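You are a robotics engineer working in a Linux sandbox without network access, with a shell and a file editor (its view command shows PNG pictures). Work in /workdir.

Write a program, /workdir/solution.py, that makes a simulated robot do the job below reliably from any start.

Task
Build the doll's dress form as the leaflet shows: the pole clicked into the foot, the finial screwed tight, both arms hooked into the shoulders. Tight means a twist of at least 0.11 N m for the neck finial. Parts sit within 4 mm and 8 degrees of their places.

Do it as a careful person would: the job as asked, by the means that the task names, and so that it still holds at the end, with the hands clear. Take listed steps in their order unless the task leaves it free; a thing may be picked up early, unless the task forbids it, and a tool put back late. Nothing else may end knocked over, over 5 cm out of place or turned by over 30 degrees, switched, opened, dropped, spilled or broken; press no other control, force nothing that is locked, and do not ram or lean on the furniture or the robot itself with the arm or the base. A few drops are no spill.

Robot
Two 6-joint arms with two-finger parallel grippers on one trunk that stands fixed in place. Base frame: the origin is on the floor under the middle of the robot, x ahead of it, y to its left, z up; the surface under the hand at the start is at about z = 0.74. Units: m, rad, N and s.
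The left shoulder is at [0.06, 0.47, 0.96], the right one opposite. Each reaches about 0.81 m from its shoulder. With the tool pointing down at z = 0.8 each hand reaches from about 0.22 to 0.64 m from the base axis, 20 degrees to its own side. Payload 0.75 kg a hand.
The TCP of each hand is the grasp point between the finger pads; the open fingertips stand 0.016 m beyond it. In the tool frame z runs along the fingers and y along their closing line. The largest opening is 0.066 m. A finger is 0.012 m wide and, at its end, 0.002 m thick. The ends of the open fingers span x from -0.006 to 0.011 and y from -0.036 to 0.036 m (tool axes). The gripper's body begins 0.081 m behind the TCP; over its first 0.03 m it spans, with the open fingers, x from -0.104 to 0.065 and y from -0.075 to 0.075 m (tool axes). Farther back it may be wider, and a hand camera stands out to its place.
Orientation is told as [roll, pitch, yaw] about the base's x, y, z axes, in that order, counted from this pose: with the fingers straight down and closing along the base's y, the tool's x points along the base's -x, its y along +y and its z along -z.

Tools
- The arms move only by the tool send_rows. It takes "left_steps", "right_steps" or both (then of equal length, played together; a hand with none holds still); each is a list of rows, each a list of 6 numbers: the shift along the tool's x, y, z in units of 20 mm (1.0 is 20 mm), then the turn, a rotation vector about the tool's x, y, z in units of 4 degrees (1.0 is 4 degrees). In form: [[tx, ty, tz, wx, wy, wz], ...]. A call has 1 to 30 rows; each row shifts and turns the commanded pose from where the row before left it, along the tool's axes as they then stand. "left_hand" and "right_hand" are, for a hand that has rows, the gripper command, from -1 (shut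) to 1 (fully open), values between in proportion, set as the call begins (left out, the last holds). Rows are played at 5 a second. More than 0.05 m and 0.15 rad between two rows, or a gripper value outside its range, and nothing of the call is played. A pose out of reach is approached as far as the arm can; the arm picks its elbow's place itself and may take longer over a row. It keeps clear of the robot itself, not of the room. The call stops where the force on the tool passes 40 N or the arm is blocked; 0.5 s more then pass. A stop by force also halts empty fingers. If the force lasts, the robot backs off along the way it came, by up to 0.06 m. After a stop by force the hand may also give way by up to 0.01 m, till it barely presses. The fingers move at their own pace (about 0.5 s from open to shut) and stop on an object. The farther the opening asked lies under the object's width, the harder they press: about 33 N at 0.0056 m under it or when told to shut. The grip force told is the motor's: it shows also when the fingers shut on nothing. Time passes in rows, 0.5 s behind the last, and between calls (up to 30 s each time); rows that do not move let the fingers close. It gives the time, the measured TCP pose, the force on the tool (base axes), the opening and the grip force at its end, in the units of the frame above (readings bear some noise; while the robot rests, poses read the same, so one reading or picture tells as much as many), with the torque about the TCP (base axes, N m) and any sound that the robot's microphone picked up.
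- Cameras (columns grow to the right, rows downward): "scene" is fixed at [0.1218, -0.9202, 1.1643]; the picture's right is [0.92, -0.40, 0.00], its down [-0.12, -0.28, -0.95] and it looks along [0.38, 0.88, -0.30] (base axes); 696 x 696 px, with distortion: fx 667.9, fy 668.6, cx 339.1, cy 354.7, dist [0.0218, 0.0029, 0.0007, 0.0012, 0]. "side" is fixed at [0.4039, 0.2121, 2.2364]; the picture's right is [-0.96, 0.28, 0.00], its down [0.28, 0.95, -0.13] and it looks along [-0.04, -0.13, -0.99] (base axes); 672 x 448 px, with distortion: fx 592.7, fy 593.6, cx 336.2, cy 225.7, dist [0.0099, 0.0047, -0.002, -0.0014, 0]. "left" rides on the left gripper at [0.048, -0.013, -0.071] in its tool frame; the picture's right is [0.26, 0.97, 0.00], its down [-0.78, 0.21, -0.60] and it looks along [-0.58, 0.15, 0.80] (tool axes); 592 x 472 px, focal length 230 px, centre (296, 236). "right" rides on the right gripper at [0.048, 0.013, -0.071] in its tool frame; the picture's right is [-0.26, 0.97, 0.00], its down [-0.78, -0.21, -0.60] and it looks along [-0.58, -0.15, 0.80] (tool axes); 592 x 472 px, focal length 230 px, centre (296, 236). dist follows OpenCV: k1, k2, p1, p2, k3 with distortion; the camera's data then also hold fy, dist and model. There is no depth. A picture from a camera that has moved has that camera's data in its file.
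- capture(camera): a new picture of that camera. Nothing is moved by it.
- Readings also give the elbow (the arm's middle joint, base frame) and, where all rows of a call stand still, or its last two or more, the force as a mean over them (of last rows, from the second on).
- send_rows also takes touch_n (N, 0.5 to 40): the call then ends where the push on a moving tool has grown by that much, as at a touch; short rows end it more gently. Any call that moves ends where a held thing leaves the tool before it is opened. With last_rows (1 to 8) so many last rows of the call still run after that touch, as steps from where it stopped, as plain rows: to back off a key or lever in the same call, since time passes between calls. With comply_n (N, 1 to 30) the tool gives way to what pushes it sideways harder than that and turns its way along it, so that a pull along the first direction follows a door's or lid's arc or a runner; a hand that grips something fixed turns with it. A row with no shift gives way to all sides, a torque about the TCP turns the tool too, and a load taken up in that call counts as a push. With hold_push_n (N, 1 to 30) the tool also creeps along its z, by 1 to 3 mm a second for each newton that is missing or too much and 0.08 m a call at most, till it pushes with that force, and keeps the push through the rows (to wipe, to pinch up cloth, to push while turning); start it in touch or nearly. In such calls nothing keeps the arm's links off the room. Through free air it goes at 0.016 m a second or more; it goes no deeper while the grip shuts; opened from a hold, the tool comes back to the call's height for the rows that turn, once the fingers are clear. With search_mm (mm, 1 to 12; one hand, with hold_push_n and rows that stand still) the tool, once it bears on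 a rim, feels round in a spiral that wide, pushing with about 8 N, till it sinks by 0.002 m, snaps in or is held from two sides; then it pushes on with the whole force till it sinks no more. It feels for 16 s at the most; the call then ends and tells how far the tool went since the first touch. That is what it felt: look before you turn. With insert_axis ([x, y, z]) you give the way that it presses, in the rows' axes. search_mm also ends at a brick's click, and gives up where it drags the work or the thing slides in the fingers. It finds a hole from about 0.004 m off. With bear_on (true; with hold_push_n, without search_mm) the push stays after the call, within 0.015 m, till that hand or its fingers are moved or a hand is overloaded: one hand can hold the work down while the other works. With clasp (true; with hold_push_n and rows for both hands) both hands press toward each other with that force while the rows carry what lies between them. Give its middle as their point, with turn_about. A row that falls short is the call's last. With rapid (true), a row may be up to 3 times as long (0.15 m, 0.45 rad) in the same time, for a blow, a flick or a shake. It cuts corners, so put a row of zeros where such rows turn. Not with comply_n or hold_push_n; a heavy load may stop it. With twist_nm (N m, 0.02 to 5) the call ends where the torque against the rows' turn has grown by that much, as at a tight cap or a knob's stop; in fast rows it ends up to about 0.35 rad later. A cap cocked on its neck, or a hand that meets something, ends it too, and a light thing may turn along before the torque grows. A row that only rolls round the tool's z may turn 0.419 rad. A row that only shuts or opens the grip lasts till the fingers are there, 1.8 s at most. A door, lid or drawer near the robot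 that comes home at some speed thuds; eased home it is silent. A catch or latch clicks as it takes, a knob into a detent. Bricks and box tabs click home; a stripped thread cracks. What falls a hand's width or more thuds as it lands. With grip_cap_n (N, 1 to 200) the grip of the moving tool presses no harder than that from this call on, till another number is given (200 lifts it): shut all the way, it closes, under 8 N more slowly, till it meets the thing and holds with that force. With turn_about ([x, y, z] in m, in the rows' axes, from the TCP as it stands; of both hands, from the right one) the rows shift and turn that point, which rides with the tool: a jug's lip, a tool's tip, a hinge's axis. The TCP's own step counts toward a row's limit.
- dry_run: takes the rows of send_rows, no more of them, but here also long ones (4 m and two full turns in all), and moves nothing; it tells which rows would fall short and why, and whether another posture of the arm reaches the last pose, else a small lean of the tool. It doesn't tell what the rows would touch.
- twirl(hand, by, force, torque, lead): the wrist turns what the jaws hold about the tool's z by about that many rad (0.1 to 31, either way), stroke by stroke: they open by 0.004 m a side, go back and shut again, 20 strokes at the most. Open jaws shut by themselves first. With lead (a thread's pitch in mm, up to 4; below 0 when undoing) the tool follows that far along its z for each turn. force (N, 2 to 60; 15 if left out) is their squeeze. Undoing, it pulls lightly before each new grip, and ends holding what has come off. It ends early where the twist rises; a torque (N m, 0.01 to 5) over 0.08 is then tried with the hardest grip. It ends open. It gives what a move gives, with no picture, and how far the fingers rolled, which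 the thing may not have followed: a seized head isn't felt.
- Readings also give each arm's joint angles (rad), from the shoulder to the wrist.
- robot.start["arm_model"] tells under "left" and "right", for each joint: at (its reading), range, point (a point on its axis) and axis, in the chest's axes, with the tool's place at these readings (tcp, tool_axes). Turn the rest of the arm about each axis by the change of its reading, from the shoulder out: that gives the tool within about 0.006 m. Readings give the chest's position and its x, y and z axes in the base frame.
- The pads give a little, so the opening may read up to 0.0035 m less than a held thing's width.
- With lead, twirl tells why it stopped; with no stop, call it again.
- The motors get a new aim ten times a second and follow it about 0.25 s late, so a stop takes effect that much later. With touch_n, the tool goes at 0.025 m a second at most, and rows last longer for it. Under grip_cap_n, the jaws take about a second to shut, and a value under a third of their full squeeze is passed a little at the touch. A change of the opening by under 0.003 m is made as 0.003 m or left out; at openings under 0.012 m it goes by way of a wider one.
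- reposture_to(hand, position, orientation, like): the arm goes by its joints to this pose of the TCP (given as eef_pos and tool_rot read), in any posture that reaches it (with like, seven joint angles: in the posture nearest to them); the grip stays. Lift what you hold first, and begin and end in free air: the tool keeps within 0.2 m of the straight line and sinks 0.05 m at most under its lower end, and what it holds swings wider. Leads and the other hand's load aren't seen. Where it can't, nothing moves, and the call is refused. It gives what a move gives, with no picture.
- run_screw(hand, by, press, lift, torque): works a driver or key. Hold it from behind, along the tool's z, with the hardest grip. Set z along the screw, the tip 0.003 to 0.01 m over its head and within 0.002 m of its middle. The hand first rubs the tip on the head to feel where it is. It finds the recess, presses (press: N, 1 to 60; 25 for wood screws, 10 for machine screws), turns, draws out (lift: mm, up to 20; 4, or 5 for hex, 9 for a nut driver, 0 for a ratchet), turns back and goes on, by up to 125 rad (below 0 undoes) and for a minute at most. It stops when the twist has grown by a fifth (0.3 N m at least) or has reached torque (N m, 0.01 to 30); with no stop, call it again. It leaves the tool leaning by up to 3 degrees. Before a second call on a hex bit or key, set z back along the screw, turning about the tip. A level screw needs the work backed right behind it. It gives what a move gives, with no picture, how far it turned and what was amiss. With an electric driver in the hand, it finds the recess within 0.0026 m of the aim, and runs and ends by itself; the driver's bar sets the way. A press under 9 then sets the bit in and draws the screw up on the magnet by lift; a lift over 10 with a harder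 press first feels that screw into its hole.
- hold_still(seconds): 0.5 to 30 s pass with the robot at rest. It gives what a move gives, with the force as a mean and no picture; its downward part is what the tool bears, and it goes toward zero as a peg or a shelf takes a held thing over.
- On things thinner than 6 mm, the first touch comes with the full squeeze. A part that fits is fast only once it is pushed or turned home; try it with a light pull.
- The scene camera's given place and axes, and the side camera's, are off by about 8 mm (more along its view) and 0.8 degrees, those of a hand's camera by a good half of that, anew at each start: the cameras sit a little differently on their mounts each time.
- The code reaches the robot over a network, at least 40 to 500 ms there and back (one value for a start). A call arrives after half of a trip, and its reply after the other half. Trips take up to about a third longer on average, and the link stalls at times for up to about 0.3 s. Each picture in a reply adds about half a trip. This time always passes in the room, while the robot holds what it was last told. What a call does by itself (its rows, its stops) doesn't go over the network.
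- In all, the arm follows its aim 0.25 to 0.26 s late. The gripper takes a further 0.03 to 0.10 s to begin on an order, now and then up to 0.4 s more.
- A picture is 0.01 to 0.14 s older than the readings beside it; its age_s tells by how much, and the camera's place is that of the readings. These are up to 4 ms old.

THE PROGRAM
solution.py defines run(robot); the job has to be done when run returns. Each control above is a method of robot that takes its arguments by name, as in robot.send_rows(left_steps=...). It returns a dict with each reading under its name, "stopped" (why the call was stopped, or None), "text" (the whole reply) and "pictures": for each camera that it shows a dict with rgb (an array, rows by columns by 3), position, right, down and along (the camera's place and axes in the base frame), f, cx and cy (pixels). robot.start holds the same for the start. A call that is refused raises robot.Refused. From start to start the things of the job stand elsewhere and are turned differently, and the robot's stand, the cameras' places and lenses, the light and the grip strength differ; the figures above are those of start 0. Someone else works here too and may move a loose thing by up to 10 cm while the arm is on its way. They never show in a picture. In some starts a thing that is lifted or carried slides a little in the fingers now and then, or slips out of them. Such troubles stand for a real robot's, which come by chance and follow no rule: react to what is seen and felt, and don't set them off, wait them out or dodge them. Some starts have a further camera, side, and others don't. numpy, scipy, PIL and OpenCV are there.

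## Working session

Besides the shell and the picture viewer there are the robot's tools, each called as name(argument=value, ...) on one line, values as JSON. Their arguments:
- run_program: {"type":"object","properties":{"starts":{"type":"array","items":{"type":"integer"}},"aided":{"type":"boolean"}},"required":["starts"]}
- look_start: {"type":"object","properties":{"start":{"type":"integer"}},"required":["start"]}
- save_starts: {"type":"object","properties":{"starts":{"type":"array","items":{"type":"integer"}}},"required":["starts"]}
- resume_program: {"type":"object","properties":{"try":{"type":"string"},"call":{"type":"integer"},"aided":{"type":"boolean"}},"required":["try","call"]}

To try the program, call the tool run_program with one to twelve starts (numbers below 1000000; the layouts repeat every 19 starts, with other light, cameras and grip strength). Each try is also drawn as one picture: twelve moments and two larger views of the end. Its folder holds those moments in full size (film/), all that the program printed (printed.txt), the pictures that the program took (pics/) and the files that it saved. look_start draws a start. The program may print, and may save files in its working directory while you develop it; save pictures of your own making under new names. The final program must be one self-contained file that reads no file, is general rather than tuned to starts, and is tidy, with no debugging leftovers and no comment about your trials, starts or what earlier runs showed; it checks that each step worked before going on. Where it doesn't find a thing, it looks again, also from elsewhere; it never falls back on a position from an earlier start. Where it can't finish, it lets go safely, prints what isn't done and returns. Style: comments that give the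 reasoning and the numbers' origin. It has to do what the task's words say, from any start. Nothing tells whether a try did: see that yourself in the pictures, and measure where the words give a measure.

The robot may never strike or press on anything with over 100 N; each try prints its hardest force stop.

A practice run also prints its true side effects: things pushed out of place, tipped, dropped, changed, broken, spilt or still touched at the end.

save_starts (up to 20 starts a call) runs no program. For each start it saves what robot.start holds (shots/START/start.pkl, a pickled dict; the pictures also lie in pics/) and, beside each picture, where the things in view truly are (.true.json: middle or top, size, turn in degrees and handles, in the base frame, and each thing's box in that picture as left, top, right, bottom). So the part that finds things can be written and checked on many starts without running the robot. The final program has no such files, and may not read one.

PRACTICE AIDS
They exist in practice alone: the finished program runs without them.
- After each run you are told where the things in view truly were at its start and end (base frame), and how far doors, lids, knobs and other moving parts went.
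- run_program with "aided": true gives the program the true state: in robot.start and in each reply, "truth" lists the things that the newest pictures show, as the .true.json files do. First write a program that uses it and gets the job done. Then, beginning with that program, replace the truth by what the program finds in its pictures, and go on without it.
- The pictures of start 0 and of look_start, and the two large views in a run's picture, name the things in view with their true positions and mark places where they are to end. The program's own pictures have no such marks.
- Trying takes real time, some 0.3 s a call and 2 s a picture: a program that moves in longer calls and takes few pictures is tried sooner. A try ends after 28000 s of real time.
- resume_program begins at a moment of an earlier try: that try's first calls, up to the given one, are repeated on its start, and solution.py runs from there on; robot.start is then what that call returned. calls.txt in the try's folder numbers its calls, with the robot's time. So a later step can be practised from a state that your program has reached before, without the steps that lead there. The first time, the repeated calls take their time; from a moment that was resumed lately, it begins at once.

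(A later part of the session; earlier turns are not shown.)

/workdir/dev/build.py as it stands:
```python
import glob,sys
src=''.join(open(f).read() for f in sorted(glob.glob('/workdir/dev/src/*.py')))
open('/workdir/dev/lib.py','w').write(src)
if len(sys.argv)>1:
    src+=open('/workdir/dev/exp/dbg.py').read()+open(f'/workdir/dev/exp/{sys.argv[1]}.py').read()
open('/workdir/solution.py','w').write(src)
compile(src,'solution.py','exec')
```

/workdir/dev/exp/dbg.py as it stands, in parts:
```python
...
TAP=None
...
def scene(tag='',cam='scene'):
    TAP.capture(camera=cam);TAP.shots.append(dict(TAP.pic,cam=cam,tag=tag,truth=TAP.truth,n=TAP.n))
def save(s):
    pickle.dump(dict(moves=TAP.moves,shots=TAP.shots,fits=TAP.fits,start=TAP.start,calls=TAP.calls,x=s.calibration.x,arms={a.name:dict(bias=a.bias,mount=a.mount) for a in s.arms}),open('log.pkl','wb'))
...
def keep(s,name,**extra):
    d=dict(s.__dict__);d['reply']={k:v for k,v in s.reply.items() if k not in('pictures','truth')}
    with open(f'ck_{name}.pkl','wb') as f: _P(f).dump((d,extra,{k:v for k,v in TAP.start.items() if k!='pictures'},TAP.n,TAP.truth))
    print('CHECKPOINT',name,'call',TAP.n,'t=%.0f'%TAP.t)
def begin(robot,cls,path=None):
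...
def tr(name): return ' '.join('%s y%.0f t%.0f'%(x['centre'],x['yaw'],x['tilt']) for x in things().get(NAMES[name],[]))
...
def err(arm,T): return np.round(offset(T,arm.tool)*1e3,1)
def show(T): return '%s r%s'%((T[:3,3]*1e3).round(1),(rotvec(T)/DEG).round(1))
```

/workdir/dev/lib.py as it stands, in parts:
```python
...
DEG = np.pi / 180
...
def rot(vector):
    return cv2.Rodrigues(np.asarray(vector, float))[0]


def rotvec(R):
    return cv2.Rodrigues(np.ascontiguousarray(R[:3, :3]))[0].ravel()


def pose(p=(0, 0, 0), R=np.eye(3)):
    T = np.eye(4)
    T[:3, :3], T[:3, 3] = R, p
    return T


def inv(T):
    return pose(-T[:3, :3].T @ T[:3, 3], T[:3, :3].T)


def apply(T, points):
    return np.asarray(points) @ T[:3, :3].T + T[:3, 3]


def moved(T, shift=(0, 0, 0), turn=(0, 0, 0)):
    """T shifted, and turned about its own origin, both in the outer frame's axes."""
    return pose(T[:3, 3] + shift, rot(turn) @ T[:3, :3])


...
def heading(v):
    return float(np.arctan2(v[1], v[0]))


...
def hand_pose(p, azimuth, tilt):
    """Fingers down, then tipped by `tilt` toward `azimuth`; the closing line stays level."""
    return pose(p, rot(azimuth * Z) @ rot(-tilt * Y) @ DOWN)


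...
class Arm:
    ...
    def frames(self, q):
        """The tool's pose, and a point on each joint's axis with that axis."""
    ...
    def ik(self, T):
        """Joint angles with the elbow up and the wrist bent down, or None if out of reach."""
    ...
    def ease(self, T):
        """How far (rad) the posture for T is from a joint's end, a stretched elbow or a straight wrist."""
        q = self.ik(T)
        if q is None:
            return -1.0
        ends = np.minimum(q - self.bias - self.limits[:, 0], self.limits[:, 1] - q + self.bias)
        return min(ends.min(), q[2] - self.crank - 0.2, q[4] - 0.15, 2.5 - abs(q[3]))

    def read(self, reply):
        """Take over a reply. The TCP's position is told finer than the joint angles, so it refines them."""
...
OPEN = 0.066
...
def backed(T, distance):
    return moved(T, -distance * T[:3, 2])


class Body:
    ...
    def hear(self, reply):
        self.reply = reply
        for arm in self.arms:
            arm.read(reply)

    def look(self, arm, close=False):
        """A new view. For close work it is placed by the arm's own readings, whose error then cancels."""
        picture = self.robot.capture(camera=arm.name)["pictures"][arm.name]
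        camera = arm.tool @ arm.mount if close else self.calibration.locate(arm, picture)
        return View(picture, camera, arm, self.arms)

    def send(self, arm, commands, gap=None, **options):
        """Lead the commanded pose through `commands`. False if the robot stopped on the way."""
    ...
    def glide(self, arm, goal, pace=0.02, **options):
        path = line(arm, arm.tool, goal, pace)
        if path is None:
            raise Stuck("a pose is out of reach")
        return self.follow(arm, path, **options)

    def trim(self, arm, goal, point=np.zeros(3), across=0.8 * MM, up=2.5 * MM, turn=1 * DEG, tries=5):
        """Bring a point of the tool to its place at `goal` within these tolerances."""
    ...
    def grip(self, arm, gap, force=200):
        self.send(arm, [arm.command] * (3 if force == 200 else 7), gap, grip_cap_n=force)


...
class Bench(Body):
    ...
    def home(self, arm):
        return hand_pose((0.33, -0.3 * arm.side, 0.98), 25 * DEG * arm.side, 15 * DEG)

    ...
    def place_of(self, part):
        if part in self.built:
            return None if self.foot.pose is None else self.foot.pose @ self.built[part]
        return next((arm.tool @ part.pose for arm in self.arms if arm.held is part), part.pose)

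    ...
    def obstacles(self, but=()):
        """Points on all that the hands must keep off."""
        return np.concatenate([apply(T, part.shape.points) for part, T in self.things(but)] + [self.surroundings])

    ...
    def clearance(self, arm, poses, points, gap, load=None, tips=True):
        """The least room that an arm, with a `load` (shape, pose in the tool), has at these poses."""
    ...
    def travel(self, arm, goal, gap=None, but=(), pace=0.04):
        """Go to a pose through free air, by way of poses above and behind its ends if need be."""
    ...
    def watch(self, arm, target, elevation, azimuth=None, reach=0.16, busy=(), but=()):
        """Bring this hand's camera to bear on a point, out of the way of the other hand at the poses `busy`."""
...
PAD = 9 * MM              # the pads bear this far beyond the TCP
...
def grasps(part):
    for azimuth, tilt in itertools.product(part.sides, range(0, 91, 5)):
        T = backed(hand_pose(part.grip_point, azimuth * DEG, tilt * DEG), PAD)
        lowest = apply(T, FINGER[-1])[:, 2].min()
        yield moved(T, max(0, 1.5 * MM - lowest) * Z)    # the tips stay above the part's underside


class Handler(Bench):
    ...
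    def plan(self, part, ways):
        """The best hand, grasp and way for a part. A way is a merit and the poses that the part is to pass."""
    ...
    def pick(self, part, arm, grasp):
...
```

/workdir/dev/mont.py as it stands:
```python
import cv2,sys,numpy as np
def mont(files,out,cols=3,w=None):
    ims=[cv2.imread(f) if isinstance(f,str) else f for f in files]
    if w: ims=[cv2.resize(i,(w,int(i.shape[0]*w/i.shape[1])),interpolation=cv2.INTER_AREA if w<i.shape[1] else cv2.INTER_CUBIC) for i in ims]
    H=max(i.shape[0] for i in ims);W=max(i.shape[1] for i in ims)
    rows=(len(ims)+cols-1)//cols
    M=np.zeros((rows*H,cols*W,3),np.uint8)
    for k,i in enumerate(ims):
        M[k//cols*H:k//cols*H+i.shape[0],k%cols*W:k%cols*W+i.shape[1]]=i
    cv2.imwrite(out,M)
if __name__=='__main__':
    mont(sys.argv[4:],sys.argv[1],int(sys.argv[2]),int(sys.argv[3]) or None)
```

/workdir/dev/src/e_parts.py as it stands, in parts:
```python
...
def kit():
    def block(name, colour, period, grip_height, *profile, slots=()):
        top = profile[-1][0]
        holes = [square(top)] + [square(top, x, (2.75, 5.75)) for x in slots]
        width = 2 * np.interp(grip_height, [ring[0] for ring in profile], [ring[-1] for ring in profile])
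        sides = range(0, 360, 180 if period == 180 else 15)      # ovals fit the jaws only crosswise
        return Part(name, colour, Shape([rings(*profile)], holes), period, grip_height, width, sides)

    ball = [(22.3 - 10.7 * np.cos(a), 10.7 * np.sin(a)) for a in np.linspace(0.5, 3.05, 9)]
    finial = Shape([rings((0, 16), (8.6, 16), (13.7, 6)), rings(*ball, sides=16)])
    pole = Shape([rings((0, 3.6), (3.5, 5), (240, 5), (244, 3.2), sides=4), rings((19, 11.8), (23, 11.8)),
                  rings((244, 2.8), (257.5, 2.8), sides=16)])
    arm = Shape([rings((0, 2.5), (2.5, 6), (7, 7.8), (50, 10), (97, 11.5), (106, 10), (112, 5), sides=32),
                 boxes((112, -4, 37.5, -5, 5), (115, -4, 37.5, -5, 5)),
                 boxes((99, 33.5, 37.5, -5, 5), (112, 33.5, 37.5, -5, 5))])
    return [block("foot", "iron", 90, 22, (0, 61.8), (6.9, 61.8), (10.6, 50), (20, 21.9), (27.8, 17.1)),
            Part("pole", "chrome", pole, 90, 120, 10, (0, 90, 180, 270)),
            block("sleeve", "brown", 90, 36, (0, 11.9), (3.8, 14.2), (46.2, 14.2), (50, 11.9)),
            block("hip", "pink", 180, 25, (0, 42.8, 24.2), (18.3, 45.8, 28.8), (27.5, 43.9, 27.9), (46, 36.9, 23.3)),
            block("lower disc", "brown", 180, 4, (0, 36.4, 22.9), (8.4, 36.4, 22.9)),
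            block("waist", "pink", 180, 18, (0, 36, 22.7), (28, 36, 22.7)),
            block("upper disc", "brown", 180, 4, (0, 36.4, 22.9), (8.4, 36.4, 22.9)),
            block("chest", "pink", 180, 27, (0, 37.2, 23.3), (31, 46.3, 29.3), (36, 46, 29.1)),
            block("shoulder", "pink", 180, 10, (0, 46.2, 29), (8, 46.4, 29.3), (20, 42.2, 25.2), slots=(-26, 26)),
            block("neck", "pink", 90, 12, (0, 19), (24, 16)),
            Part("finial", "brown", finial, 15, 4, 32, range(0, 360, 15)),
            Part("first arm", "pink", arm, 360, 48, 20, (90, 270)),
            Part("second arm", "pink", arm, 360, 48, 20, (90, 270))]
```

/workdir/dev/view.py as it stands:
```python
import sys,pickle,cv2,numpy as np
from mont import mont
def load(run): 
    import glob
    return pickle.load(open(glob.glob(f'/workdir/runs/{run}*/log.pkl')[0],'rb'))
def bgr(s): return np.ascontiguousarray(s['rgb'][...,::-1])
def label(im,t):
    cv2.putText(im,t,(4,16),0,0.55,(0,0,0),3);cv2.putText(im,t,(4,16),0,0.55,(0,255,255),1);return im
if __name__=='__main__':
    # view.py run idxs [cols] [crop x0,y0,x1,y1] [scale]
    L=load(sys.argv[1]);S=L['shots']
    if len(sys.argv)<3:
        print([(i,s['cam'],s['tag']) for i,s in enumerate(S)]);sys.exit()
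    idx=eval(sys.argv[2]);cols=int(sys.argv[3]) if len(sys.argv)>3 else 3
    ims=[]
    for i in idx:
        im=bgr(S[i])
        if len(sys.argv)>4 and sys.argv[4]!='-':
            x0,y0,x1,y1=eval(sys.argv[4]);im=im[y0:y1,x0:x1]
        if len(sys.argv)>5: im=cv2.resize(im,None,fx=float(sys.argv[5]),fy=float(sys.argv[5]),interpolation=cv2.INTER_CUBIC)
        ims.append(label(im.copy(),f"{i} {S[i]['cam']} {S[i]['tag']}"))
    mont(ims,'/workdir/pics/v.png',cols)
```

View /workdir/pics/v.png

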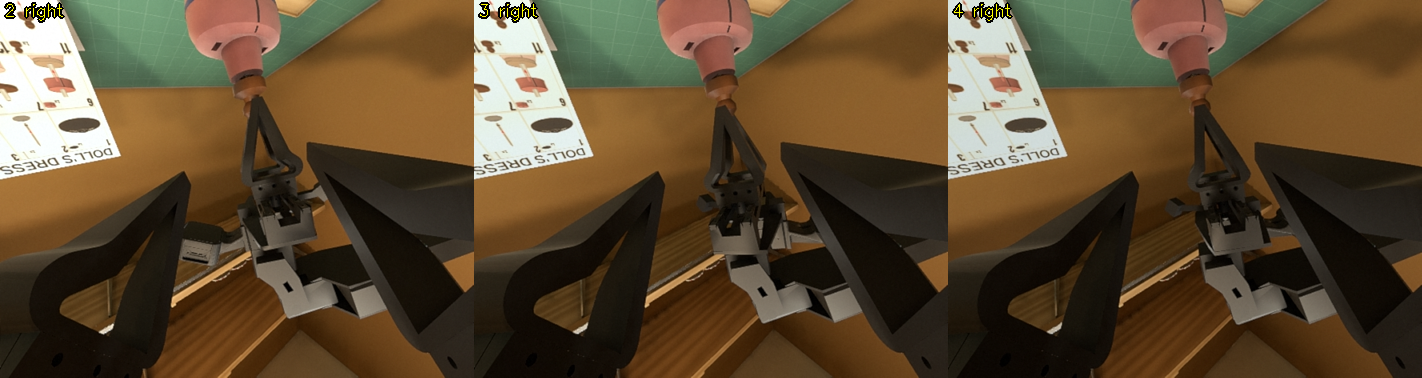

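```bash
cd /workdir/dev; cat > exp/e6.py <<'E'
def run(robot):
    b,_=begin(robot,Handler,('017','grip'));L,R=b.arms;foot,fin=b.foot,b.finial
    try:
        G=L.tool;b.travel(R,b.home(R),OPEN)
        for i in range(4):
            t=time.time();b.hear(TAP.twirl(hand='left',by=12.56,force=15,torque=.2,lead=1.));print(err(L,G),L.q,L.gap,b.reply['left_torque'],time.time()-t,TAP.t)
            scene();print(tr('finial'),tr('foot'))
            if b.reply['stopped']: break
    except Exception: traceback.print_exc(file=sys.stdout)
    save(b)
E
python3 build.py e6
```

```text
(no output)
```

resume_program(try="017_start0", call=291, aided=true)

```text
start 0: the program ran to its end; ended at 620 s after 3 calls; force stops 0; side effects: df finial is still touched; picture: runs/018_start0/film.png
truly, at the start (base frame, m): dress form foot middle [0.43, 0.06, 0.754], turned -90.0 degrees; pole sleeve middle [0.524, -0.291, 0.77], turned 80.0 degrees; hip block middle [0.3, 0.245, 0.768], turned -90.0 degrees; waist disc middle [0.3, 0.38, 0.749], turned -90.0 degrees; waist block middle [0.4, 0.245, 0.759], turned -90.0 degrees; waist disc middle [0.421, 0.375, 0.749], turned -115.0 degrees; chest block middle [0.5, 0.245, 0.763], turned -90.0 degrees; shoulder block middle [0.5, 0.38, 0.755], turned -90.0 degrees; neck block middle [0.5, -0.21, 0.757], turned -90.0 degrees; padded arm middle [0.365, -0.173, 0.753], turned -90.0 degrees; padded arm middle [0.365, -0.258, 0.753], turned -90.0 degrees; square pole middle [0.402, -0.09, 0.762], turned -90.0 degrees; neck finial middle [0.5, -0.15, 0.761], turned -90.0 degrees; form block tray middle [0.4, 0.31, 0.746], turned -90.0 degrees; form fittings tray middle [0.4, -0.19, 0.748], turned -90.0 degrees
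truly, at the end (base frame, m): dress form foot middle [0.351, 0.054, 0.754], turned -89.0 degrees; pole sleeve middle [0.351, 0.054, 0.797], turned 92.0 degrees; hip block middle [0.352, 0.053, 0.845], turned 92.0 degrees; waist disc middle [0.351, 0.053, 0.872], turned 92.0 degrees; waist block middle [0.351, 0.054, 0.891], turned -89.0 degrees; waist disc middle [0.352, 0.053, 0.909], turned 91.0 degrees; chest block middle [0.352, 0.053, 0.932], turned -88.0 degrees; shoulder block middle [0.351, 0.053, 0.96], turned -88.0 degrees; neck block middle [0.352, 0.053, 0.982], turned -89.0 degrees; padded arm middle [0.365, -0.173, 0.753], turned -90.0 degrees; padded arm middle [0.365, -0.258, 0.753], turned -90.0 degrees; square pole middle [0.351, 0.054, 0.878], turned 1.0 degrees; neck finial middle [0.351, 0.054, 1.015], turned 129.0 degrees; form fittings tray middle [0.4, -0.19, 0.748], turned -90.0 degrees; bobbin case middle [0.35, -0.57, 0.747], turned -90.0 degrees; bobbin cover middle [0.445, -0.575, 0.758], turned -90.0 degrees
  [293] STOPPED the arm has no room for the strokes
  [293] fingers rolled: 2.67
  [293] strokes: 5
[    0.3    -1.6    -6.4    16.1     0.9 -3095.7] [ 1.   0.6  0.9  0.   1.7 -3.1] 0.0186 [0.2, 0.23, 0.03] 43.984647035598755 619.1
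[0.351, 0.054, 1.015] y129 t0 [0.351, 0.054, 0.754] y-89 t0
```

```bash
cd /workdir/dev; cat > exp/e6.py <<'E'
def roll(b,arm,by,step=.14,**k):
    n=int(abs(by)/step)+1
    return b.send(arm,[arm.command@pose(R=rot(by*(i+1)/n*Z)) for i in range(n)],**k)
def run(robot):
    b,_=begin(robot,Handler,('017','grip'));L,R=b.arms;foot,fin=b.foot,b.finial
    try:
        G=L.tool;b.travel(R,b.home(R),OPEN)
        for i in range(7):
            b.grip(L,.032);roll(b,L,-L.side*(L.q[5]+L.side*2.7)*1,.14)
            T=moved(G,-.001*i*Z);T=T@pose(R=rot(rotvec(inv(T)@L.tool)[2]*Z));b.trim(L,T)
            b.grip(L,0,10);q0=L.q[5];g=L.gap
            ok=roll(b,L,5.4,twist_nm=.1);scene();print(i,'%.2f %.2f'%(q0,L.q[5]),g,err(L,T)[:3],b.reply['left_torque'],b.reply['left_grip_force'],tr('finial'),tr('foot'))
            if not ok: break
        keep(b,'tight')
    except Exception: traceback.print_exc(file=sys.stdout)
    save(b)
E
python3 build.py e6
```

```text
(no output)
```

resume_program(try="017_start0", call=291, aided=true)

```text
start 0: the program ran to its end; ended at 763 s after 57 calls; force stops 0; side effects: df finial is still touched; picture: runs/019_start0/film.png
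truly, at the start (base frame, m): dress form foot middle [0.43, 0.06, 0.754], turned -90.0 degrees; pole sleeve middle [0.524, -0.291, 0.77], turned 80.0 degrees; hip block middle [0.3, 0.245, 0.768], turned -90.0 degrees; waist disc middle [0.3, 0.38, 0.749], turned -90.0 degrees; waist block middle [0.4, 0.245, 0.759], turned -90.0 degrees; waist disc middle [0.421, 0.375, 0.749], turned -115.0 degrees; chest block middle [0.5, 0.245, 0.763], turned -90.0 degrees; shoulder block middle [0.5, 0.38, 0.755], turned -90.0 degrees; neck block middle [0.5, -0.21, 0.757], turned -90.0 degrees; padded arm middle [0.365, -0.173, 0.753], turned -90.0 degrees; padded arm middle [0.365, -0.258, 0.753], turned -90.0 degrees; square pole middle [0.402, -0.09, 0.762], turned -90.0 degrees; neck finial middle [0.5, -0.15, 0.761], turned -90.0 degrees; form block tray middle [0.4, 0.31, 0.746], turned -90.0 degrees; form fittings tray middle [0.4, -0.19, 0.748], turned -90.0 degrees
truly, at the end (base frame, m): dress form foot middle [0.351, 0.053, 0.754], turned -90.0 degrees; pole sleeve middle [0.351, 0.054, 0.797], turned 89.0 degrees; hip block middle [0.351, 0.053, 0.845], turned 89.0 degrees; waist disc middle [0.35, 0.053, 0.872], turned 89.0 degrees; waist block middle [0.351, 0.054, 0.891], turned -91.0 degrees; waist disc middle [0.351, 0.054, 0.909], turned 88.0 degrees; chest block middle [0.351, 0.054, 0.932], turned -91.0 degrees; shoulder block middle [0.351, 0.054, 0.96], turned -91.0 degrees; neck block middle [0.351, 0.054, 0.982], turned -92.0 degrees; padded arm middle [0.365, -0.173, 0.753], turned -90.0 degrees; padded arm middle [0.365, -0.258, 0.753], turned -90.0 degrees; square pole middle [0.351, 0.054, 0.878], turned 0.0 degrees; neck finial middle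 [0.351, 0.054, 1.01], turned -71.0 degrees; form fittings tray middle [0.4, -0.19, 0.748], turned -90.0 degrees; bobbin case middle [0.35, -0.57, 0.747], turned -90.0 degrees; bobbin cover middle [0.445, -0.575, 0.758], turned -90.0 degrees
0 2.70 -2.70 0.02 [ 0.3 -0.5 -0.4] [0.22, 0.13, 0.08] 8.2 [0.352, 0.054, 1.015] y-37 t0 [0.351, 0.054, 0.754] y-89 t0
1 2.69 -2.71 0.0197 [-0.4  0.1 -0. ] [0.18, 0.21, 0.03] 8.3 [0.351, 0.054, 1.014] y14 t0 [0.351, 0.054, 0.754] y-89 t0
2 2.68 -2.71 0.02 [-0.2 -0.3  0.2] [0.31, 0.28, 0.0] 9.9 [0.352, 0.054, 1.013] y67 t0 [0.351, 0.054, 0.754] y-89 t0
3 2.69 -2.71 0.02 [0.3 0.1 0.3] [0.31, 0.16, 0.02] 7.7 [0.351, 0.054, 1.012] y118 t0 [0.351, 0.054, 0.754] y-89 t0
4 2.69 -2.70 0.02 [-0.5 -0.1  1.6] [-0.18, -0.3, 0.08] 8.1 [0.352, 0.054, 1.011] y168 t0 [0.351, 0.054, 0.754] y-89 t0
5 2.70 -2.69 0.0197 [-1.   0.7  1.7] [0.26, 0.15, 0.05] 9.5 [0.351, 0.054, 1.01] y-137 t0 [0.351, 0.054, 0.754] y-89 t0
6 2.71 -2.68 0.0197 [-0.9  0.4  1.1] [-0.05, -0.01, 0.13] 8.2 [0.351, 0.054, 1.01] y-71 t0 [0.351, 0.053, 0.754] y-90 t0
CHECKPOINT tight call 348 t=762
```

```bash
cd /workdir/dev; cat > exp/e6.py <<'E'
def roll(b,arm,by,step=.14,**k):
    n=int(abs(by)/step)+1
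    return b.send(arm,[arm.command@pose(R=rot(by*(i+1)/n*Z)) for i in range(n)],**k)
def run(robot):
    b,_=begin(robot,Handler,('019','tight'));L,R=b.arms;foot,fin=b.foot,b.finial
    try:
        G=L.tool;b.grip(L,.032);roll(b,L,-5.4);T=G@pose(R=rot(rotvec(inv(G)@L.tool)[2]*Z));b.trim(L,T)
        roll(b,L,.1);print('free',b.reply['left_torque'],L.ik(L.command)[5]-L.q[5])
        for cap in(6,10,20,200):
            b.grip(L,0,cap)
            for by in(.05,.1,.15,.3):
                roll(b,L,by,.05);b.send(L,[L.command]*3);r=b.reply;scene();print(cap,by,'lag %.1f'%(1e3*(L.ik(L.command)[5]-L.q[5])),r['left_torque'][2],r['left_grip_force'],tr('finial')[22:],tr('foot')[22:],tr('neck')[22:])
    except Exception: traceback.print_exc(file=sys.stdout)
    save(b)
E
python3 build.py e6
```

```text
(no output)
```

resume_program(try="019_start0", call=348, aided=true)

```text
start 0: the program ran to its end; ended at 832 s after 56 calls; force stops 0; side effects: df finial is still touched; picture: runs/020_start0/film.png
truly, at the start (base frame, m): dress form foot middle [0.43, 0.06, 0.754], turned -90.0 degrees; pole sleeve middle [0.524, -0.291, 0.77], turned 80.0 degrees; hip block middle [0.3, 0.245, 0.768], turned -90.0 degrees; waist disc middle [0.3, 0.38, 0.749], turned -90.0 degrees; waist block middle [0.4, 0.245, 0.759], turned -90.0 degrees; waist disc middle [0.421, 0.375, 0.749], turned -115.0 degrees; chest block middle [0.5, 0.245, 0.763], turned -90.0 degrees; shoulder block middle [0.5, 0.38, 0.755], turned -90.0 degrees; neck block middle [0.5, -0.21, 0.757], turned -90.0 degrees; padded arm middle [0.365, -0.173, 0.753], turned -90.0 degrees; padded arm middle [0.365, -0.258, 0.753], turned -90.0 degrees; square pole middle [0.402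, -0.09, 0.762], turned -90.0 degrees; neck finial middle [0.5, -0.15, 0.761], turned -90.0 degrees; form block tray middle [0.4, 0.31, 0.746], turned -90.0 degrees; form fittings tray middle [0.4, -0.19, 0.748], turned -90.0 degrees
truly, at the end (base frame, m): dress form foot middle [0.344, 0.055, 0.754], turned -101.0 degrees; pole sleeve middle [0.344, 0.056, 0.797], turned 77.0 degrees; hip block middle [0.345, 0.055, 0.845], turned 76.0 degrees; waist disc middle [0.345, 0.055, 0.873], turned 76.0 degrees; waist block middle [0.345, 0.056, 0.891], turned -104.0 degrees; waist disc middle [0.346, 0.055, 0.909], turned 76.0 degrees; chest block middle [0.346, 0.055, 0.932], turned -104.0 degrees; shoulder block middle [0.346, 0.055, 0.96], turned -104.0 degrees; neck block middle [0.347, 0.055, 0.982], turned -105.0 degrees; padded arm middle [0.365, -0.173, 0.753], turned -90.0 degrees; padded arm middle [0.365, -0.258, 0.753], turned -90.0 degrees; square pole middle [0.345, 0.055, 0.878], turned -11.0 degrees; neck finial middle [0.347, 0.055, 1.01], turned -146.0 degrees; form fittings tray middle [0.4, -0.19, 0.748], turned -90.0 degrees; bobbin case middle [0.35, -0.57, 0.747], turned -90.0 degrees; bobbin cover middle [0.445, -0.575, 0.758], turned -90.0 degrees
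free [0.3, 0.11, 0.04] -0.015188065069990486
6 0.05 lag -18.2 0.05 3.7 -71 t0 y-90 t0 y-92 t0
6 0.1 lag -18.2 0.05 4.4 -71 t0 y-90 t0 y-92 t0
6 0.15 lag -13.2 0.07 5.0 -71 t0 y-90 t0 y-92 t0
6 0.3 lag -16.2 0.08 4.3 -71 t0 y-90 t0 y-92 t0
10 0.05 lag -19.2 0.13 9.1 -72 t0 y-90 t0 y-92 t0
10 0.1 lag -18.2 0.04 9.9 -73 t0 y-90 t0 y-92 t0
10 0.15 lag -18.2 0.07 8.8 -73 t0 y-90 t0 y-92 t0
10 0.3 lag -19.2 0.14 8.3 -77 t0 y-92 t0 y-95 t0
20 0.05 lag -22.2 0.12 18.6 -80 t0 y-92 t0 y-95 t0
20 0.1 lag -19.2 0.15 18.7 -86 t0 y-93 t0 y-96 t0
20 0.15 lag -23.2 0.09 18.9 -94 t1 y-94 t1 y-98 t1
20 0.3 lag -22.2 0.11 18.6 -111 t1 y-94 t1 y-98 t1
200 0.05 lag -22.2 0.13 33.6 -114 t1 y-95 t1 y-98 t1
200 0.1 lag -24.2 0.11 32.7 -120 t1 y-95 t1 y-99 t1
200 0.15 lag -24.2 0.12 32.9 -128 t1 y-95 t1 y-99 t1
200 0.3 lag -24.2 0.14 33.3 -146 t1 y-101 t1 y-105 t1
```

```bash
cd /workdir/dev; cat > exp/e6.py <<'E'
def roll(b,arm,by,step=.14,**k):
    n=int(abs(by)/step)+1
    return b.send(arm,[arm.command@pose(R=rot(by*(i+1)/n*Z)) for i in range(n)],**k)
def run(robot):
    b,_=begin(robot,Handler,('019','tight'));L,R=b.arms;foot,fin=b.foot,b.finial
    try:
        G=L.tool;b.grip(L,.032);roll(b,L,-5.4)
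        foot.pose=moved(foot.pose,turn=-3*DEG*Z)
        W=b.place_of(b.blocks[3]);H=backed(hand_pose(apply(W,.014*Z),heading(W[:3,0])%np.pi,80*DEG),PAD);print(R.ease(H),b.clearance(R,[H],b.obstacles(),.066,tips=False))
        b.travel(R,backed(H,.06),OPEN);b.glide(R,H);b.trim(R,H);b.grip(R,0);print(R.gap)
        T=G@pose(R=rot(rotvec(inv(G)@L.tool)[2]*Z));b.trim(L,T)
        def twist(): return np.mean([TAP.hold_still(seconds=.5)['left_torque'][2] for _ in range(3)])
        roll(b,L,.1);print('free',twist(),L.ik(L.command)[5]-L.q[5])
        b.grip(L,0);keep(b,'held')
        for i in range(17):
            roll(b,L,.3,.1);t=twist();scene();print(i,'lag %.1f tw %.3f'%(1e3*(L.ik(L.command)[5]-L.q[5]),t),tr('finial')[15:],tr('foot')[22:],tr('neck')[22:])
    except Exception: traceback.print_exc(file=sys.stdout)
    save(b)
E
python3 build.py e6
```

```text
(no output)
```

resume_program(try="019_start0", call=348, aided=true)

```text
start 0: the program ran to its end; ended at 880 s after 96 calls; force stops 0; side effects: df waist is still touched; df finial is still touched; picture: runs/021_start0/film.png
truly, at the start (base frame, m): dress form foot middle [0.43, 0.06, 0.754], turned -90.0 degrees; pole sleeve middle [0.524, -0.291, 0.77], turned 80.0 degrees; hip block middle [0.3, 0.245, 0.768], turned -90.0 degrees; waist disc middle [0.3, 0.38, 0.749], turned -90.0 degrees; waist block middle [0.4, 0.245, 0.759], turned -90.0 degrees; waist disc middle [0.421, 0.375, 0.749], turned -115.0 degrees; chest block middle [0.5, 0.245, 0.763], turned -90.0 degrees; shoulder block middle [0.5, 0.38, 0.755], turned -90.0 degrees; neck block middle [0.5, -0.21, 0.757], turned -90.0 degrees; padded arm middle [0.365, -0.173, 0.753], turned -90.0 degrees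; padded arm middle [0.365, -0.258, 0.753], turned -90.0 degrees; square pole middle [0.402, -0.09, 0.762], turned -90.0 degrees; neck finial middle [0.5, -0.15, 0.761], turned -90.0 degrees; form block tray middle [0.4, 0.31, 0.746], turned -90.0 degrees; form fittings tray middle [0.4, -0.19, 0.748], turned -90.0 degrees
truly, at the end (base frame, m): dress form foot middle [0.35, 0.054, 0.755], turned -91.0 degrees; pole sleeve middle [0.349, 0.055, 0.798], turned 89.0 degrees; hip block middle [0.349, 0.055, 0.846], turned 89.0 degrees; waist disc middle [0.348, 0.055, 0.873], turned 89.0 degrees; waist block middle [0.348, 0.056, 0.891], turned -91.0 degrees; waist disc middle [0.348, 0.056, 0.91], turned 88.0 degrees; chest block middle [0.348, 0.056, 0.932], turned -91.0 degrees; shoulder block middle [0.347, 0.056, 0.96], turned -91.0 degrees; neck block middle [0.347, 0.057, 0.982], turned -92.0 degrees; padded arm middle [0.365, -0.173, 0.753], turned -90.0 degrees; padded arm middle [0.365, -0.258, 0.753], turned -90.0 degrees; square pole middle [0.348, 0.056, 0.879], turned -1.0 degrees; neck finial middle [0.346, 0.058, 1.01], turned 135.0 degrees; form fittings tray middle [0.4, -0.19, 0.748], turned -90.0 degrees; form block tray middle [0.4, 0.31, 0.746], turned -90.0 degrees
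0.3298080766697371 0.012149445507676854
0.044
free 0.03333333333333333 -0.015188065069990486
CHECKPOINT held call 359 t=790
0 lag -22.2 tw 0.093 1.01] y-88 t0 y-90 t0 y-92 t0
1 lag -21.2 tw 0.110 1.009] y-105 t0 y-90 t0 y-92 t0
2 lag -23.2 tw 0.107 1.009] y-122 t0 y-90 t0 y-92 t0
3 lag -23.2 tw 0.120 1.009] y-139 t0 y-90 t0 y-92 t0
4 lag -26.2 tw 0.097 1.009] y-156 t0 y-90 t0 y-92 t0
5 lag -24.2 tw 0.113 1.009] y-174 t0 y-90 t0 y-92 t0
6 lag -26.2 tw 0.120 1.009] y169 t0 y-90 t0 y-92 t0
7 lag -24.2 tw 0.103 1.009] y152 t0 y-90 t0 y-92 t0
8 lag -37.2 tw 0.303 1.009] y136 t0 y-90 t0 y-92 t0
9 lag -34.2 tw 0.180 1.009] y136 t0 y-90 t0 y-92 t0
10 lag -37.2 tw 0.333 1.009] y136 t0 y-90 t0 y-92 t0
11 lag -23.2 tw 0.127 1.009] y136 t0 y-90 t0 y-92 t0
12 lag -31.2 tw 0.263 1.009] y136 t0 y-91 t0 y-92 t0
13 lag -26.2 tw 0.197 1.009] y136 t0 y-91 t0 y-92 t0
14 lag -29.2 tw 0.107 .009] y136 t0 y-91 t0 y-92 t0
15 lag -38.2 tw 0.273 1.009] y135 t0 -91 t0 -92 t0
16 lag -43.2 tw 0.053 1.01] y135 t1 -91 t1 y-92 t1
```

```bash
cd /workdir/dev; sed -i 's/(8.4, 36.4, 22.9)/(8.9, 36.4, 22.9)/g' src/e_parts.py; cat > exp/e7.py <<'E'
def run(robot):
    b,_=begin(robot,Handler,('016','all'));L,R=b.arms;foot,fin=b.foot,b.finial;sh=b.blocks[6];da=b.doll_arms[0]
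    try:
        b.built[fin]=moved(b.built[fin],.007*Z)
        for p in b.blocks[5:]: b.built[p]=moved(b.built[p],.001*Z)
        b.travel(L,b.home(L),OPEN)
        seats=[b.built[sh]@t@pose((-.0615,0,.02-.112)) for t in sh.turns]
        ways=[(1,[foot.pose@moved(S,z*Z) for z in(.03,0)]) for S in seats]
        arm,grasp,way=b.plan(da,ways);seat=inv(foot.pose)@way[-1]
        print(arm.name,'tilt %.0f'%(np.arccos(-grasp[2,2])/DEG),'az %.0f'%(heading((way[0]@grasp)[:3,2])/DEG))
        b.pick(da,arm,grasp);print('gap',arm.gap);b.look(R,True)
        def at(z): return foot.pose@moved(seat,z*Z)@inv(da.pose)
        b.travel(arm,moved(at(.035),-.03*way[-1][:3,0]));b.glide(arm,at(.025))
        slot=apply(way[-1],(.0355,0,.112))
        for az,el,r in((-60,25,.13),(-20,10,.15),(-110,30,.15),(-10,45,.13)):
            try: b.watch(L,slot+.01*Z,el*DEG,az*DEG,r);b.look(L,True)
            except Stuck as e: print(e)
        b.look(R,True);print(tr('first arm'))
        keep(b,'hook',seat=seat)
    except Exception: traceback.print_exc(file=sys.stdout)
    save(b)
E
python3 build.py e7
```

```text
(no output)
```

resume_program(try="016_start0", call=282, aided=true)

```text
start 0: the program ran to its end; ended at 568 s after 1 calls; force stops 0; side effects: none; picture: runs/022_start0/film.png
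truly, at the start (base frame, m): dress form foot middle [0.43, 0.06, 0.754], turned -90.0 degrees; pole sleeve middle [0.524, -0.291, 0.77], turned 80.0 degrees; hip block middle [0.3, 0.245, 0.768], turned -90.0 degrees; waist disc middle [0.3, 0.38, 0.749], turned -90.0 degrees; waist block middle [0.4, 0.245, 0.759], turned -90.0 degrees; waist disc middle [0.421, 0.375, 0.749], turned -115.0 degrees; chest block middle [0.5, 0.245, 0.763], turned -90.0 degrees; shoulder block middle [0.5, 0.38, 0.755], turned -90.0 degrees; neck block middle [0.5, -0.21, 0.757], turned -90.0 degrees; padded arm middle [0.365, -0.173, 0.753], turned -90.0 degrees; padded arm middle [0.365, -0.258, 0.753], turned -90.0 degrees; square pole middle [0.402, -0.09, 0.762], turned -90.0 degrees; neck finial middle [0.5, -0.15, 0.761], turned -90.0 degrees; form block tray middle [0.4, 0.31, 0.746], turned -90.0 degrees; form fittings tray middle [0.4, -0.19, 0.748], turned -90.0 degrees
truly, at the end (base frame, m): dress form foot middle [0.351, 0.054, 0.754], turned -89.0 degrees; pole sleeve middle [0.352, 0.054, 0.797], turned 92.0 degrees; hip block middle [0.352, 0.053, 0.845], turned 92.0 degrees; waist disc middle [0.351, 0.053, 0.872], turned 92.0 degrees; waist block middle [0.351, 0.054, 0.891], turned -88.0 degrees; waist disc middle [0.352, 0.053, 0.909], turned 91.0 degrees; chest block middle [0.352, 0.054, 0.932], turned -88.0 degrees; shoulder block middle [0.351, 0.053, 0.96], turned -88.0 degrees; neck block middle [0.352, 0.053, 0.982], turned -89.0 degrees; padded arm middle [0.365, -0.173, 0.753], turned -90.0 degrees; padded arm middle [0.365, -0.258, 0.753], turned -90.0 degrees; square pole middle [0.351, 0.054, 0.878], turned 1.0 degrees; neck finial middle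 [0.351, 0.054, 1.016], turned -88.0 degrees; form block tray middle [0.4, 0.31, 0.746], turned -90.0 degrees; form fittings tray middle [0.4, -0.19, 0.748], turned -90.0 degrees
Traceback (most recent call last):
  File "solution.py", line 1051, in run
    arm,grasp,way=b.plan(da,ways);seat=inv(foot.pose)@way[-1]
    ^^^^^^^^^^^^^
TypeError: cannot unpack non-iterable NoneType object
```

```bash
cd /workdir/dev; python3 view.py 022 "[0,1,2,3,4,6]" 3 - 0.9; cat dims2.py | head -40
```

```text
from vz import *
from scipy.optimize import least_squares
def hole(z,a,b=None,x=0): return rings((z,a/2,(b or a)/2),sides=4,at=(x,0,0))
Rz=lambda d:rot([0,0,d*DEG])
M={
 'foot':(lambda r0,z1,r2,z2,r3,z3,r4,H,w:Shape([rings((0,r0),(z1,r0),(z2,r2),(z3,r3),(H,r4))],[hole(H,w)]),[62,5,50,9,22,19,17,28,10.4],(.43,.06,.74),Rz(-90),[23,24,25,26,27,28,0,11]),
 'hip':(lambda a0,b0,z1,a1,b1,z2,a2,b2,a3,b3,H,w:Shape([rings((0,a0,b0),(z1,a1,b1),(z2,a2,b2),(H,a3,b3))],[hole(H,w)]),[43,24.3,17,46,28.7,29,42.5,26.5,37,23.2,46,10.5],(.3,.245,.745),Rz(-90),[25,26,27,32,11,13]),
 'waist':(lambda a,b,H,w:Shape([rings((0,a,b),(H,a,b))],[hole(H,w)]),[36,22.5,28,10.5],(.4,.245,.745),Rz(-90),[25,26,27,28,30,31,11,13]),
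 'chest':(lambda a0,b0,z1,a1,b1,a3,b3,H,w:Shape([rings((0,a0,b0),(z1,a1,b1),(H,a3,b3))],[hole(H,w)]),[37,23,28,46,29,46,29,36,10.5],(.5,.245,.745),Rz(-90),[25,26,27,28,30,31,11,13]),
 'disc':(lambda a,b,H,w:Shape([rings((0,a,b),(H,a,b))],[hole(H,w)]),[36.5,23,9,10.5],(.421,.375,.745),Rz(-115),[25,29,31,32]),
 'shoulder':(lambda a0,b0,z1,a1,b1,a3,b3,H,w,sx,sa,sb:Shape([rings((0,a0,b0),(z1,a1,b1),(H,a3,b3))],[hole(H,w),hole(H,sa,sb,sx),hole(H,sa,sb,-sx)]),[46,29,12,46,29,41,24,20,10.5,27,6,11],(.5,.38,.745),Rz(-90),[25,27,29,30,31,32]),
 'neck':(lambda r0,r1,H,w:Shape([rings((0,r0),(H,r1))],[hole(H,w)]),[19,16,24,10.5],(.5,-.21,.745),Rz(-90),[0,1,4,6,7,8,9,10,11,12]),
 'sleeve':(lambda r0,z1,r1,H,w:Shape([rings((0,r1),(H-z1,r0),(z1,r0),(H,r1))],[hole(H,w)]),[14.3,46,11.9,50,10.5],(.475,-.251,.745),Rz(90),[9,10,12]),
 'finial':(lambda r0,z1,z2,r2,zc,rb:Shape([rings((0,r0),(z1,r0),(z2,r2)),rings(*[(zc-rb*np.cos(a),rb*np.sin(a)) for a in np.linspace(0.5,np.pi-0.1,9)],sides=16)]),[16,8,13,6,21.5,10.5],(.5,-.15,.745),Rz(-90),[0,1,3,4,7,8,11,12]),
 'pole':(lambda w,c0,l0,zc,tc,rc,zt,l1,c1,rs,L:Shape([rings((0,w/2-c0),(l0,w/2),(zt-l1,w/2),(zt,w/2-c1),sides=4),rings((zc,rc),(zc+tc,rc)),rings((zt,rs),(L,rs),sides=16)]),[10,1.5,3.3,19,4,12,244,3.3,1.5,2.5,258],(.273,-.09,.762),rot([0,np.pi/2,0]),[0,1,3,4,6,7,12,9]),
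 'arm':(lambda r0,z1,r1,z2,r2,z3,r3,z4,r4,H,x0,x1,hw,tl,tt,tw,zt:Shape([rings((0,r0),(z1,r1),(z2,r2),(z3,r3),(z4,r4),(H,r4*.6),sides=32),boxes((H,x0,x1,-hw,hw),(zt,x0,x1,-hw,hw)),boxes((H-tl,x1-tt,x1,-tw,tw),(H,x1-tt,x1,-tw,tw))]),[3,5,7,50,9.7,97,10.6,106,9,112,-5,36,5,14,3.5,5,115],(.3075,-.2705,.754),rot([0,88*DEG,0])@Rz(90),[9,10,12,3,1]),
}
def points(sh,idx):
    e,t=idx;return sh.edges[e,0]+(sh.edges[e,1]-sh.edges[e,0])*t[:,None]
def fitdims(name,views,mk,x0,T,lying=False,wide=(3e-3,3e-3,1e-4,1e-4,1e-4,.05),prior=2,solids=NO_SOLIDS):
    x0=np.array(x0,float);x=np.r_[np.zeros(6),x0];T,sup=fit(mk(*x0),T,views,wide)
    P_=lambda x:nudged(T,np.r_[x[:3]*MM,x[3:6]*DEG],np.zeros(3))
    for reach in(4,3,3,2,2,1.5):
        sh=mk(*x[6:]);W=P_(x);obs=[]
        for v in views:
            eye=apply(inv(W),v.camera[:3,3]);P,al=sh.outline(eye,2/v.f,500);uv=v.project(apply(W,P))
            ok=(sample(v.margin,uv[None])[0]>4)&~hidden(np.r_[v.solids,solids],v.camera[:3,3],apply(W,P));P,al,uv=P[ok],al[ok],uv[ok]
            if len(P)<5: continue
            n=unit(v.project(apply(W,P+1e-4*al))-uv)@[[0,1],[-1,0]]
            A=sh.edges[:,0];D=sh.edges[:,1]-A;t=np.clip(((P[:,None]-A)*D).sum(2)/((D*D).sum(1)+1e-18),0,1);e=np.linalg.norm(A+t[...,None]*D-P[:,None],axis=2).argmin(1);t=t[np.arange(len(e)),e]
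            st,sg=v.contrast(uv,n,reach);at=np.arange(-reach,reach+.1,.5);pk=(st[:,1:-1]>=st[:,2:])&(st[:,1:-1]>st[:,:-2]);k=(pk*st[:,1:-1]*np.exp(-(at[1:-1]/reach)**2)).argmax(1)+1;r=np.arange(len(k))
            a,b,c=st[r,k-1],st[r,k],st[r,k+1];d=at[k]+.25*(a-c)/np.minimum(a-2*b+c,-1e-6)*pk[r,k-1];w=sg[r,k]**2/(sg[r,k]**2+4)*pk[r,k-1]
            obs.append((v,(e,t),uv+d[:,None]*n,n,np.sqrt(w)))
        def res(x):
            sh=mk(*x[6:]);W=P_(x)
            return np.concatenate([((v.project(apply(W,points(sh,i)))-uv)*n).sum(1)*w for v,i,uv,n,w in obs]+[(x-np.r_[np.zeros(6),x0])/np.r_[(3,3,3,2,2,2) if lying else (3,3,.01,.01,.01,3),[prior]*len(x0)]*.5])
        x=least_squares(res,x,loss="cauchy",f_scale=max(.4,reach/4),max_nfev=6,bounds=(np.r_[[-9]*6,x0-4],np.r_[[9]*6,x0+4])).x
    sh=mk(*x[6:]);W=P_(x)
    print(name,(W[:3,3]*1e3).round(1),'sup %.2f->%.2f'%(sup,fit(sh,W,views,np.array(wide)/3)[1]),' '.join('%s=%.1f'%kv for kv in zip(mk.__code__.co_varnames,x[6:])))
    return [overlay(o[0],[(sh,W)],text=name) for o in sorted(obs,key=lambda o:-len(o[2]))]Traceback (most recent call last):
  File "/workdir/dev/view.py", line 17, in <module>
    im=bgr(S[i])
           ~^^^
IndexError: list index out of range
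```

View /workdir/pics/v.png

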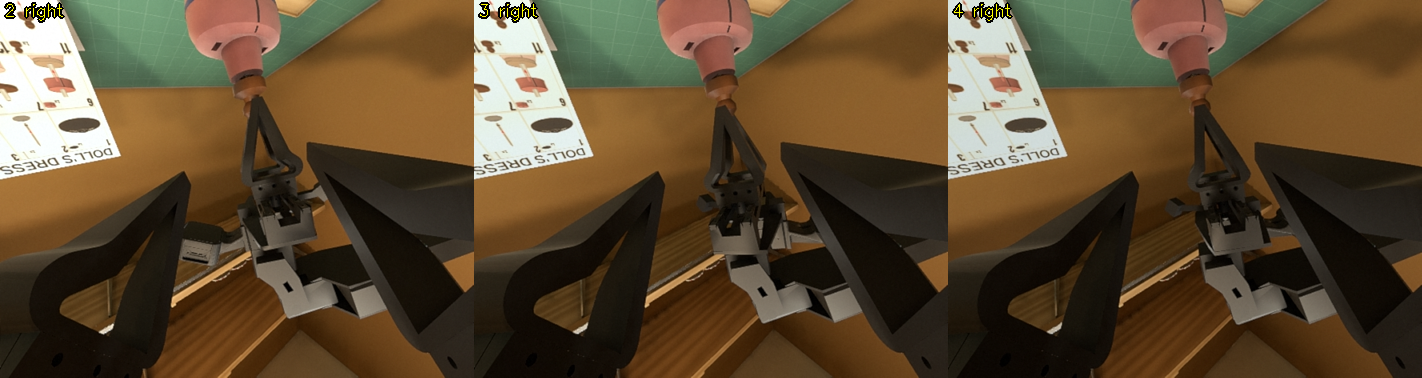

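```bash
cd /workdir/dev; cat > off.py <<'E'
# offline access to a checkpoint:  from off import *; b,extra=ck('016','all')
import sys
exec(open('/workdir/dev/lib.py').read());exec(open('/workdir/dev/exp/dbg.py').read())
class _R:
    start={};Refused=Exception
def ck(run,name,cls=None): return begin(_R(),cls or Handler,(run,name))
E
cat > t1.py <<'E'
from off import *
b,_=ck('016','all');L,R=b.arms;foot=b.foot;sh=b.blocks[6];da=b.doll_arms[0]
S=[b.built[sh]@t@pose((-.0615,0,.02-.112)) for t in sh.turns];print(show(da.pose),[show(foot.pose@s) for s in S])
pts=b.obstacles([da])
for g in grasps(da):
    T=da.pose@g
    if T[2,2]<-.6:
        for s in S:
            W=foot.pose@s@g;e=R.ease(W)
            if e>0: print('%.0f'%(np.arccos(-g[2,2])/DEG),'ease %.2f %.2f'%(R.ease(T),e),'room %.4f %.4f'%(b.clearance(R,[T],pts,.04,tips=False),b.clearance(R,[W],pts,.04,tips=False)),b.clearance(R,[W],pts,.026,tips=False),b.clearance(R,[W],pts,.026),R.ik(W),R.frames(R.ik(W))[1][3]*1e3)
E
python3 t1.py
```

```text
[ 307.5 -185.5  752. ] r[67.8 67.8 70.2] ['[349.8 117.2 856.7] r[ -0.    0.  -87.8]', '[354.6  -5.7 856.7] r[ 0.   0.  92.2]']
35 ease 0.13 0.66 room -0.0202 -0.0068 -0.005972243240350804 -0.005972243240350804 [ 1.2  0.6  1.4 -0.7  1.   1.5] [ 234.9  -10.3 1075.7]
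40 ease 0.20 0.66 room -0.0084 -0.0068 -0.006706360629321527 -0.006706360629321527 [ 1.2  0.6  1.4 -0.8  1.   1.6] [ 220.5  -10.9 1064.6]
45 ease 0.26 0.66 room 0.0036 -0.0068 -0.0029213110335607672 -0.0029213110335607664 [ 1.3  0.6  1.5 -0.9  1.   1.7] [ 207.1  -11.4 1052.3]
50 ease 0.32 0.65 room 0.0152 -0.0040 -0.001535181178641317 -0.0016889603356334132 [ 1.3  0.6  1.5 -1.   1.   1.8] [ 194.8  -11.8 1038.9]
55 ease 0.38 0.64 room 0.0179 -0.0031 -0.0010758149901745652 -0.001075814990174566 [ 1.3  0.6  1.5 -1.1  1.   1.9] [ 183.7  -12.3 1024.5]
60 ease 0.44 0.62 room 0.0195 -0.0029 0.0017154523422283179 0.0014655828835651256 [ 1.3  0.6  1.5 -1.2  1.1  2. ] [ 173.9  -12.7 1009.1]
65 ease 0.49 0.59 room 0.0210 -0.0024 0.0030675638991601983 0.0030675638991601965 [ 1.3  0.6  1.6 -1.3  1.1  2.1] [165.5 -13.  992.9]
70 ease 0.54 0.56 room 0.0224 -0.0003 0.0042487186264957184 0.003926237049950963 [ 1.4  0.7  1.6 -1.4  1.2  2.2] [158.5 -13.3 976.1]
75 ease 0.58 0.53 room 0.0237 0.0016 0.004635576825670316 0.004093085251675378 [ 1.4  0.7  1.6 -1.5  1.2  2.2] [153.1 -13.5 958.7]
80 ease 0.62 0.49 room 0.0249 0.0018 0.005078891982273608 0.00428511920580129 [ 1.4  0.7  1.6 -1.6  1.3  2.3] [149.1 -13.6 940.9]
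85 ease 0.65 0.45 room 0.0260 0.0020 0.0057821712582237315 0.0045008774179846195 [ 1.4  0.8  1.6 -1.7  1.3  2.4] [146.7 -13.7 922.9]
90 ease 0.55 0.41 room 0.0261 0.0026 0.007648522665314777 0.0047387178379521555 [ 1.4  0.8  1.6 -1.7  1.4  2.4] [145.9 -13.7 904.7]
```

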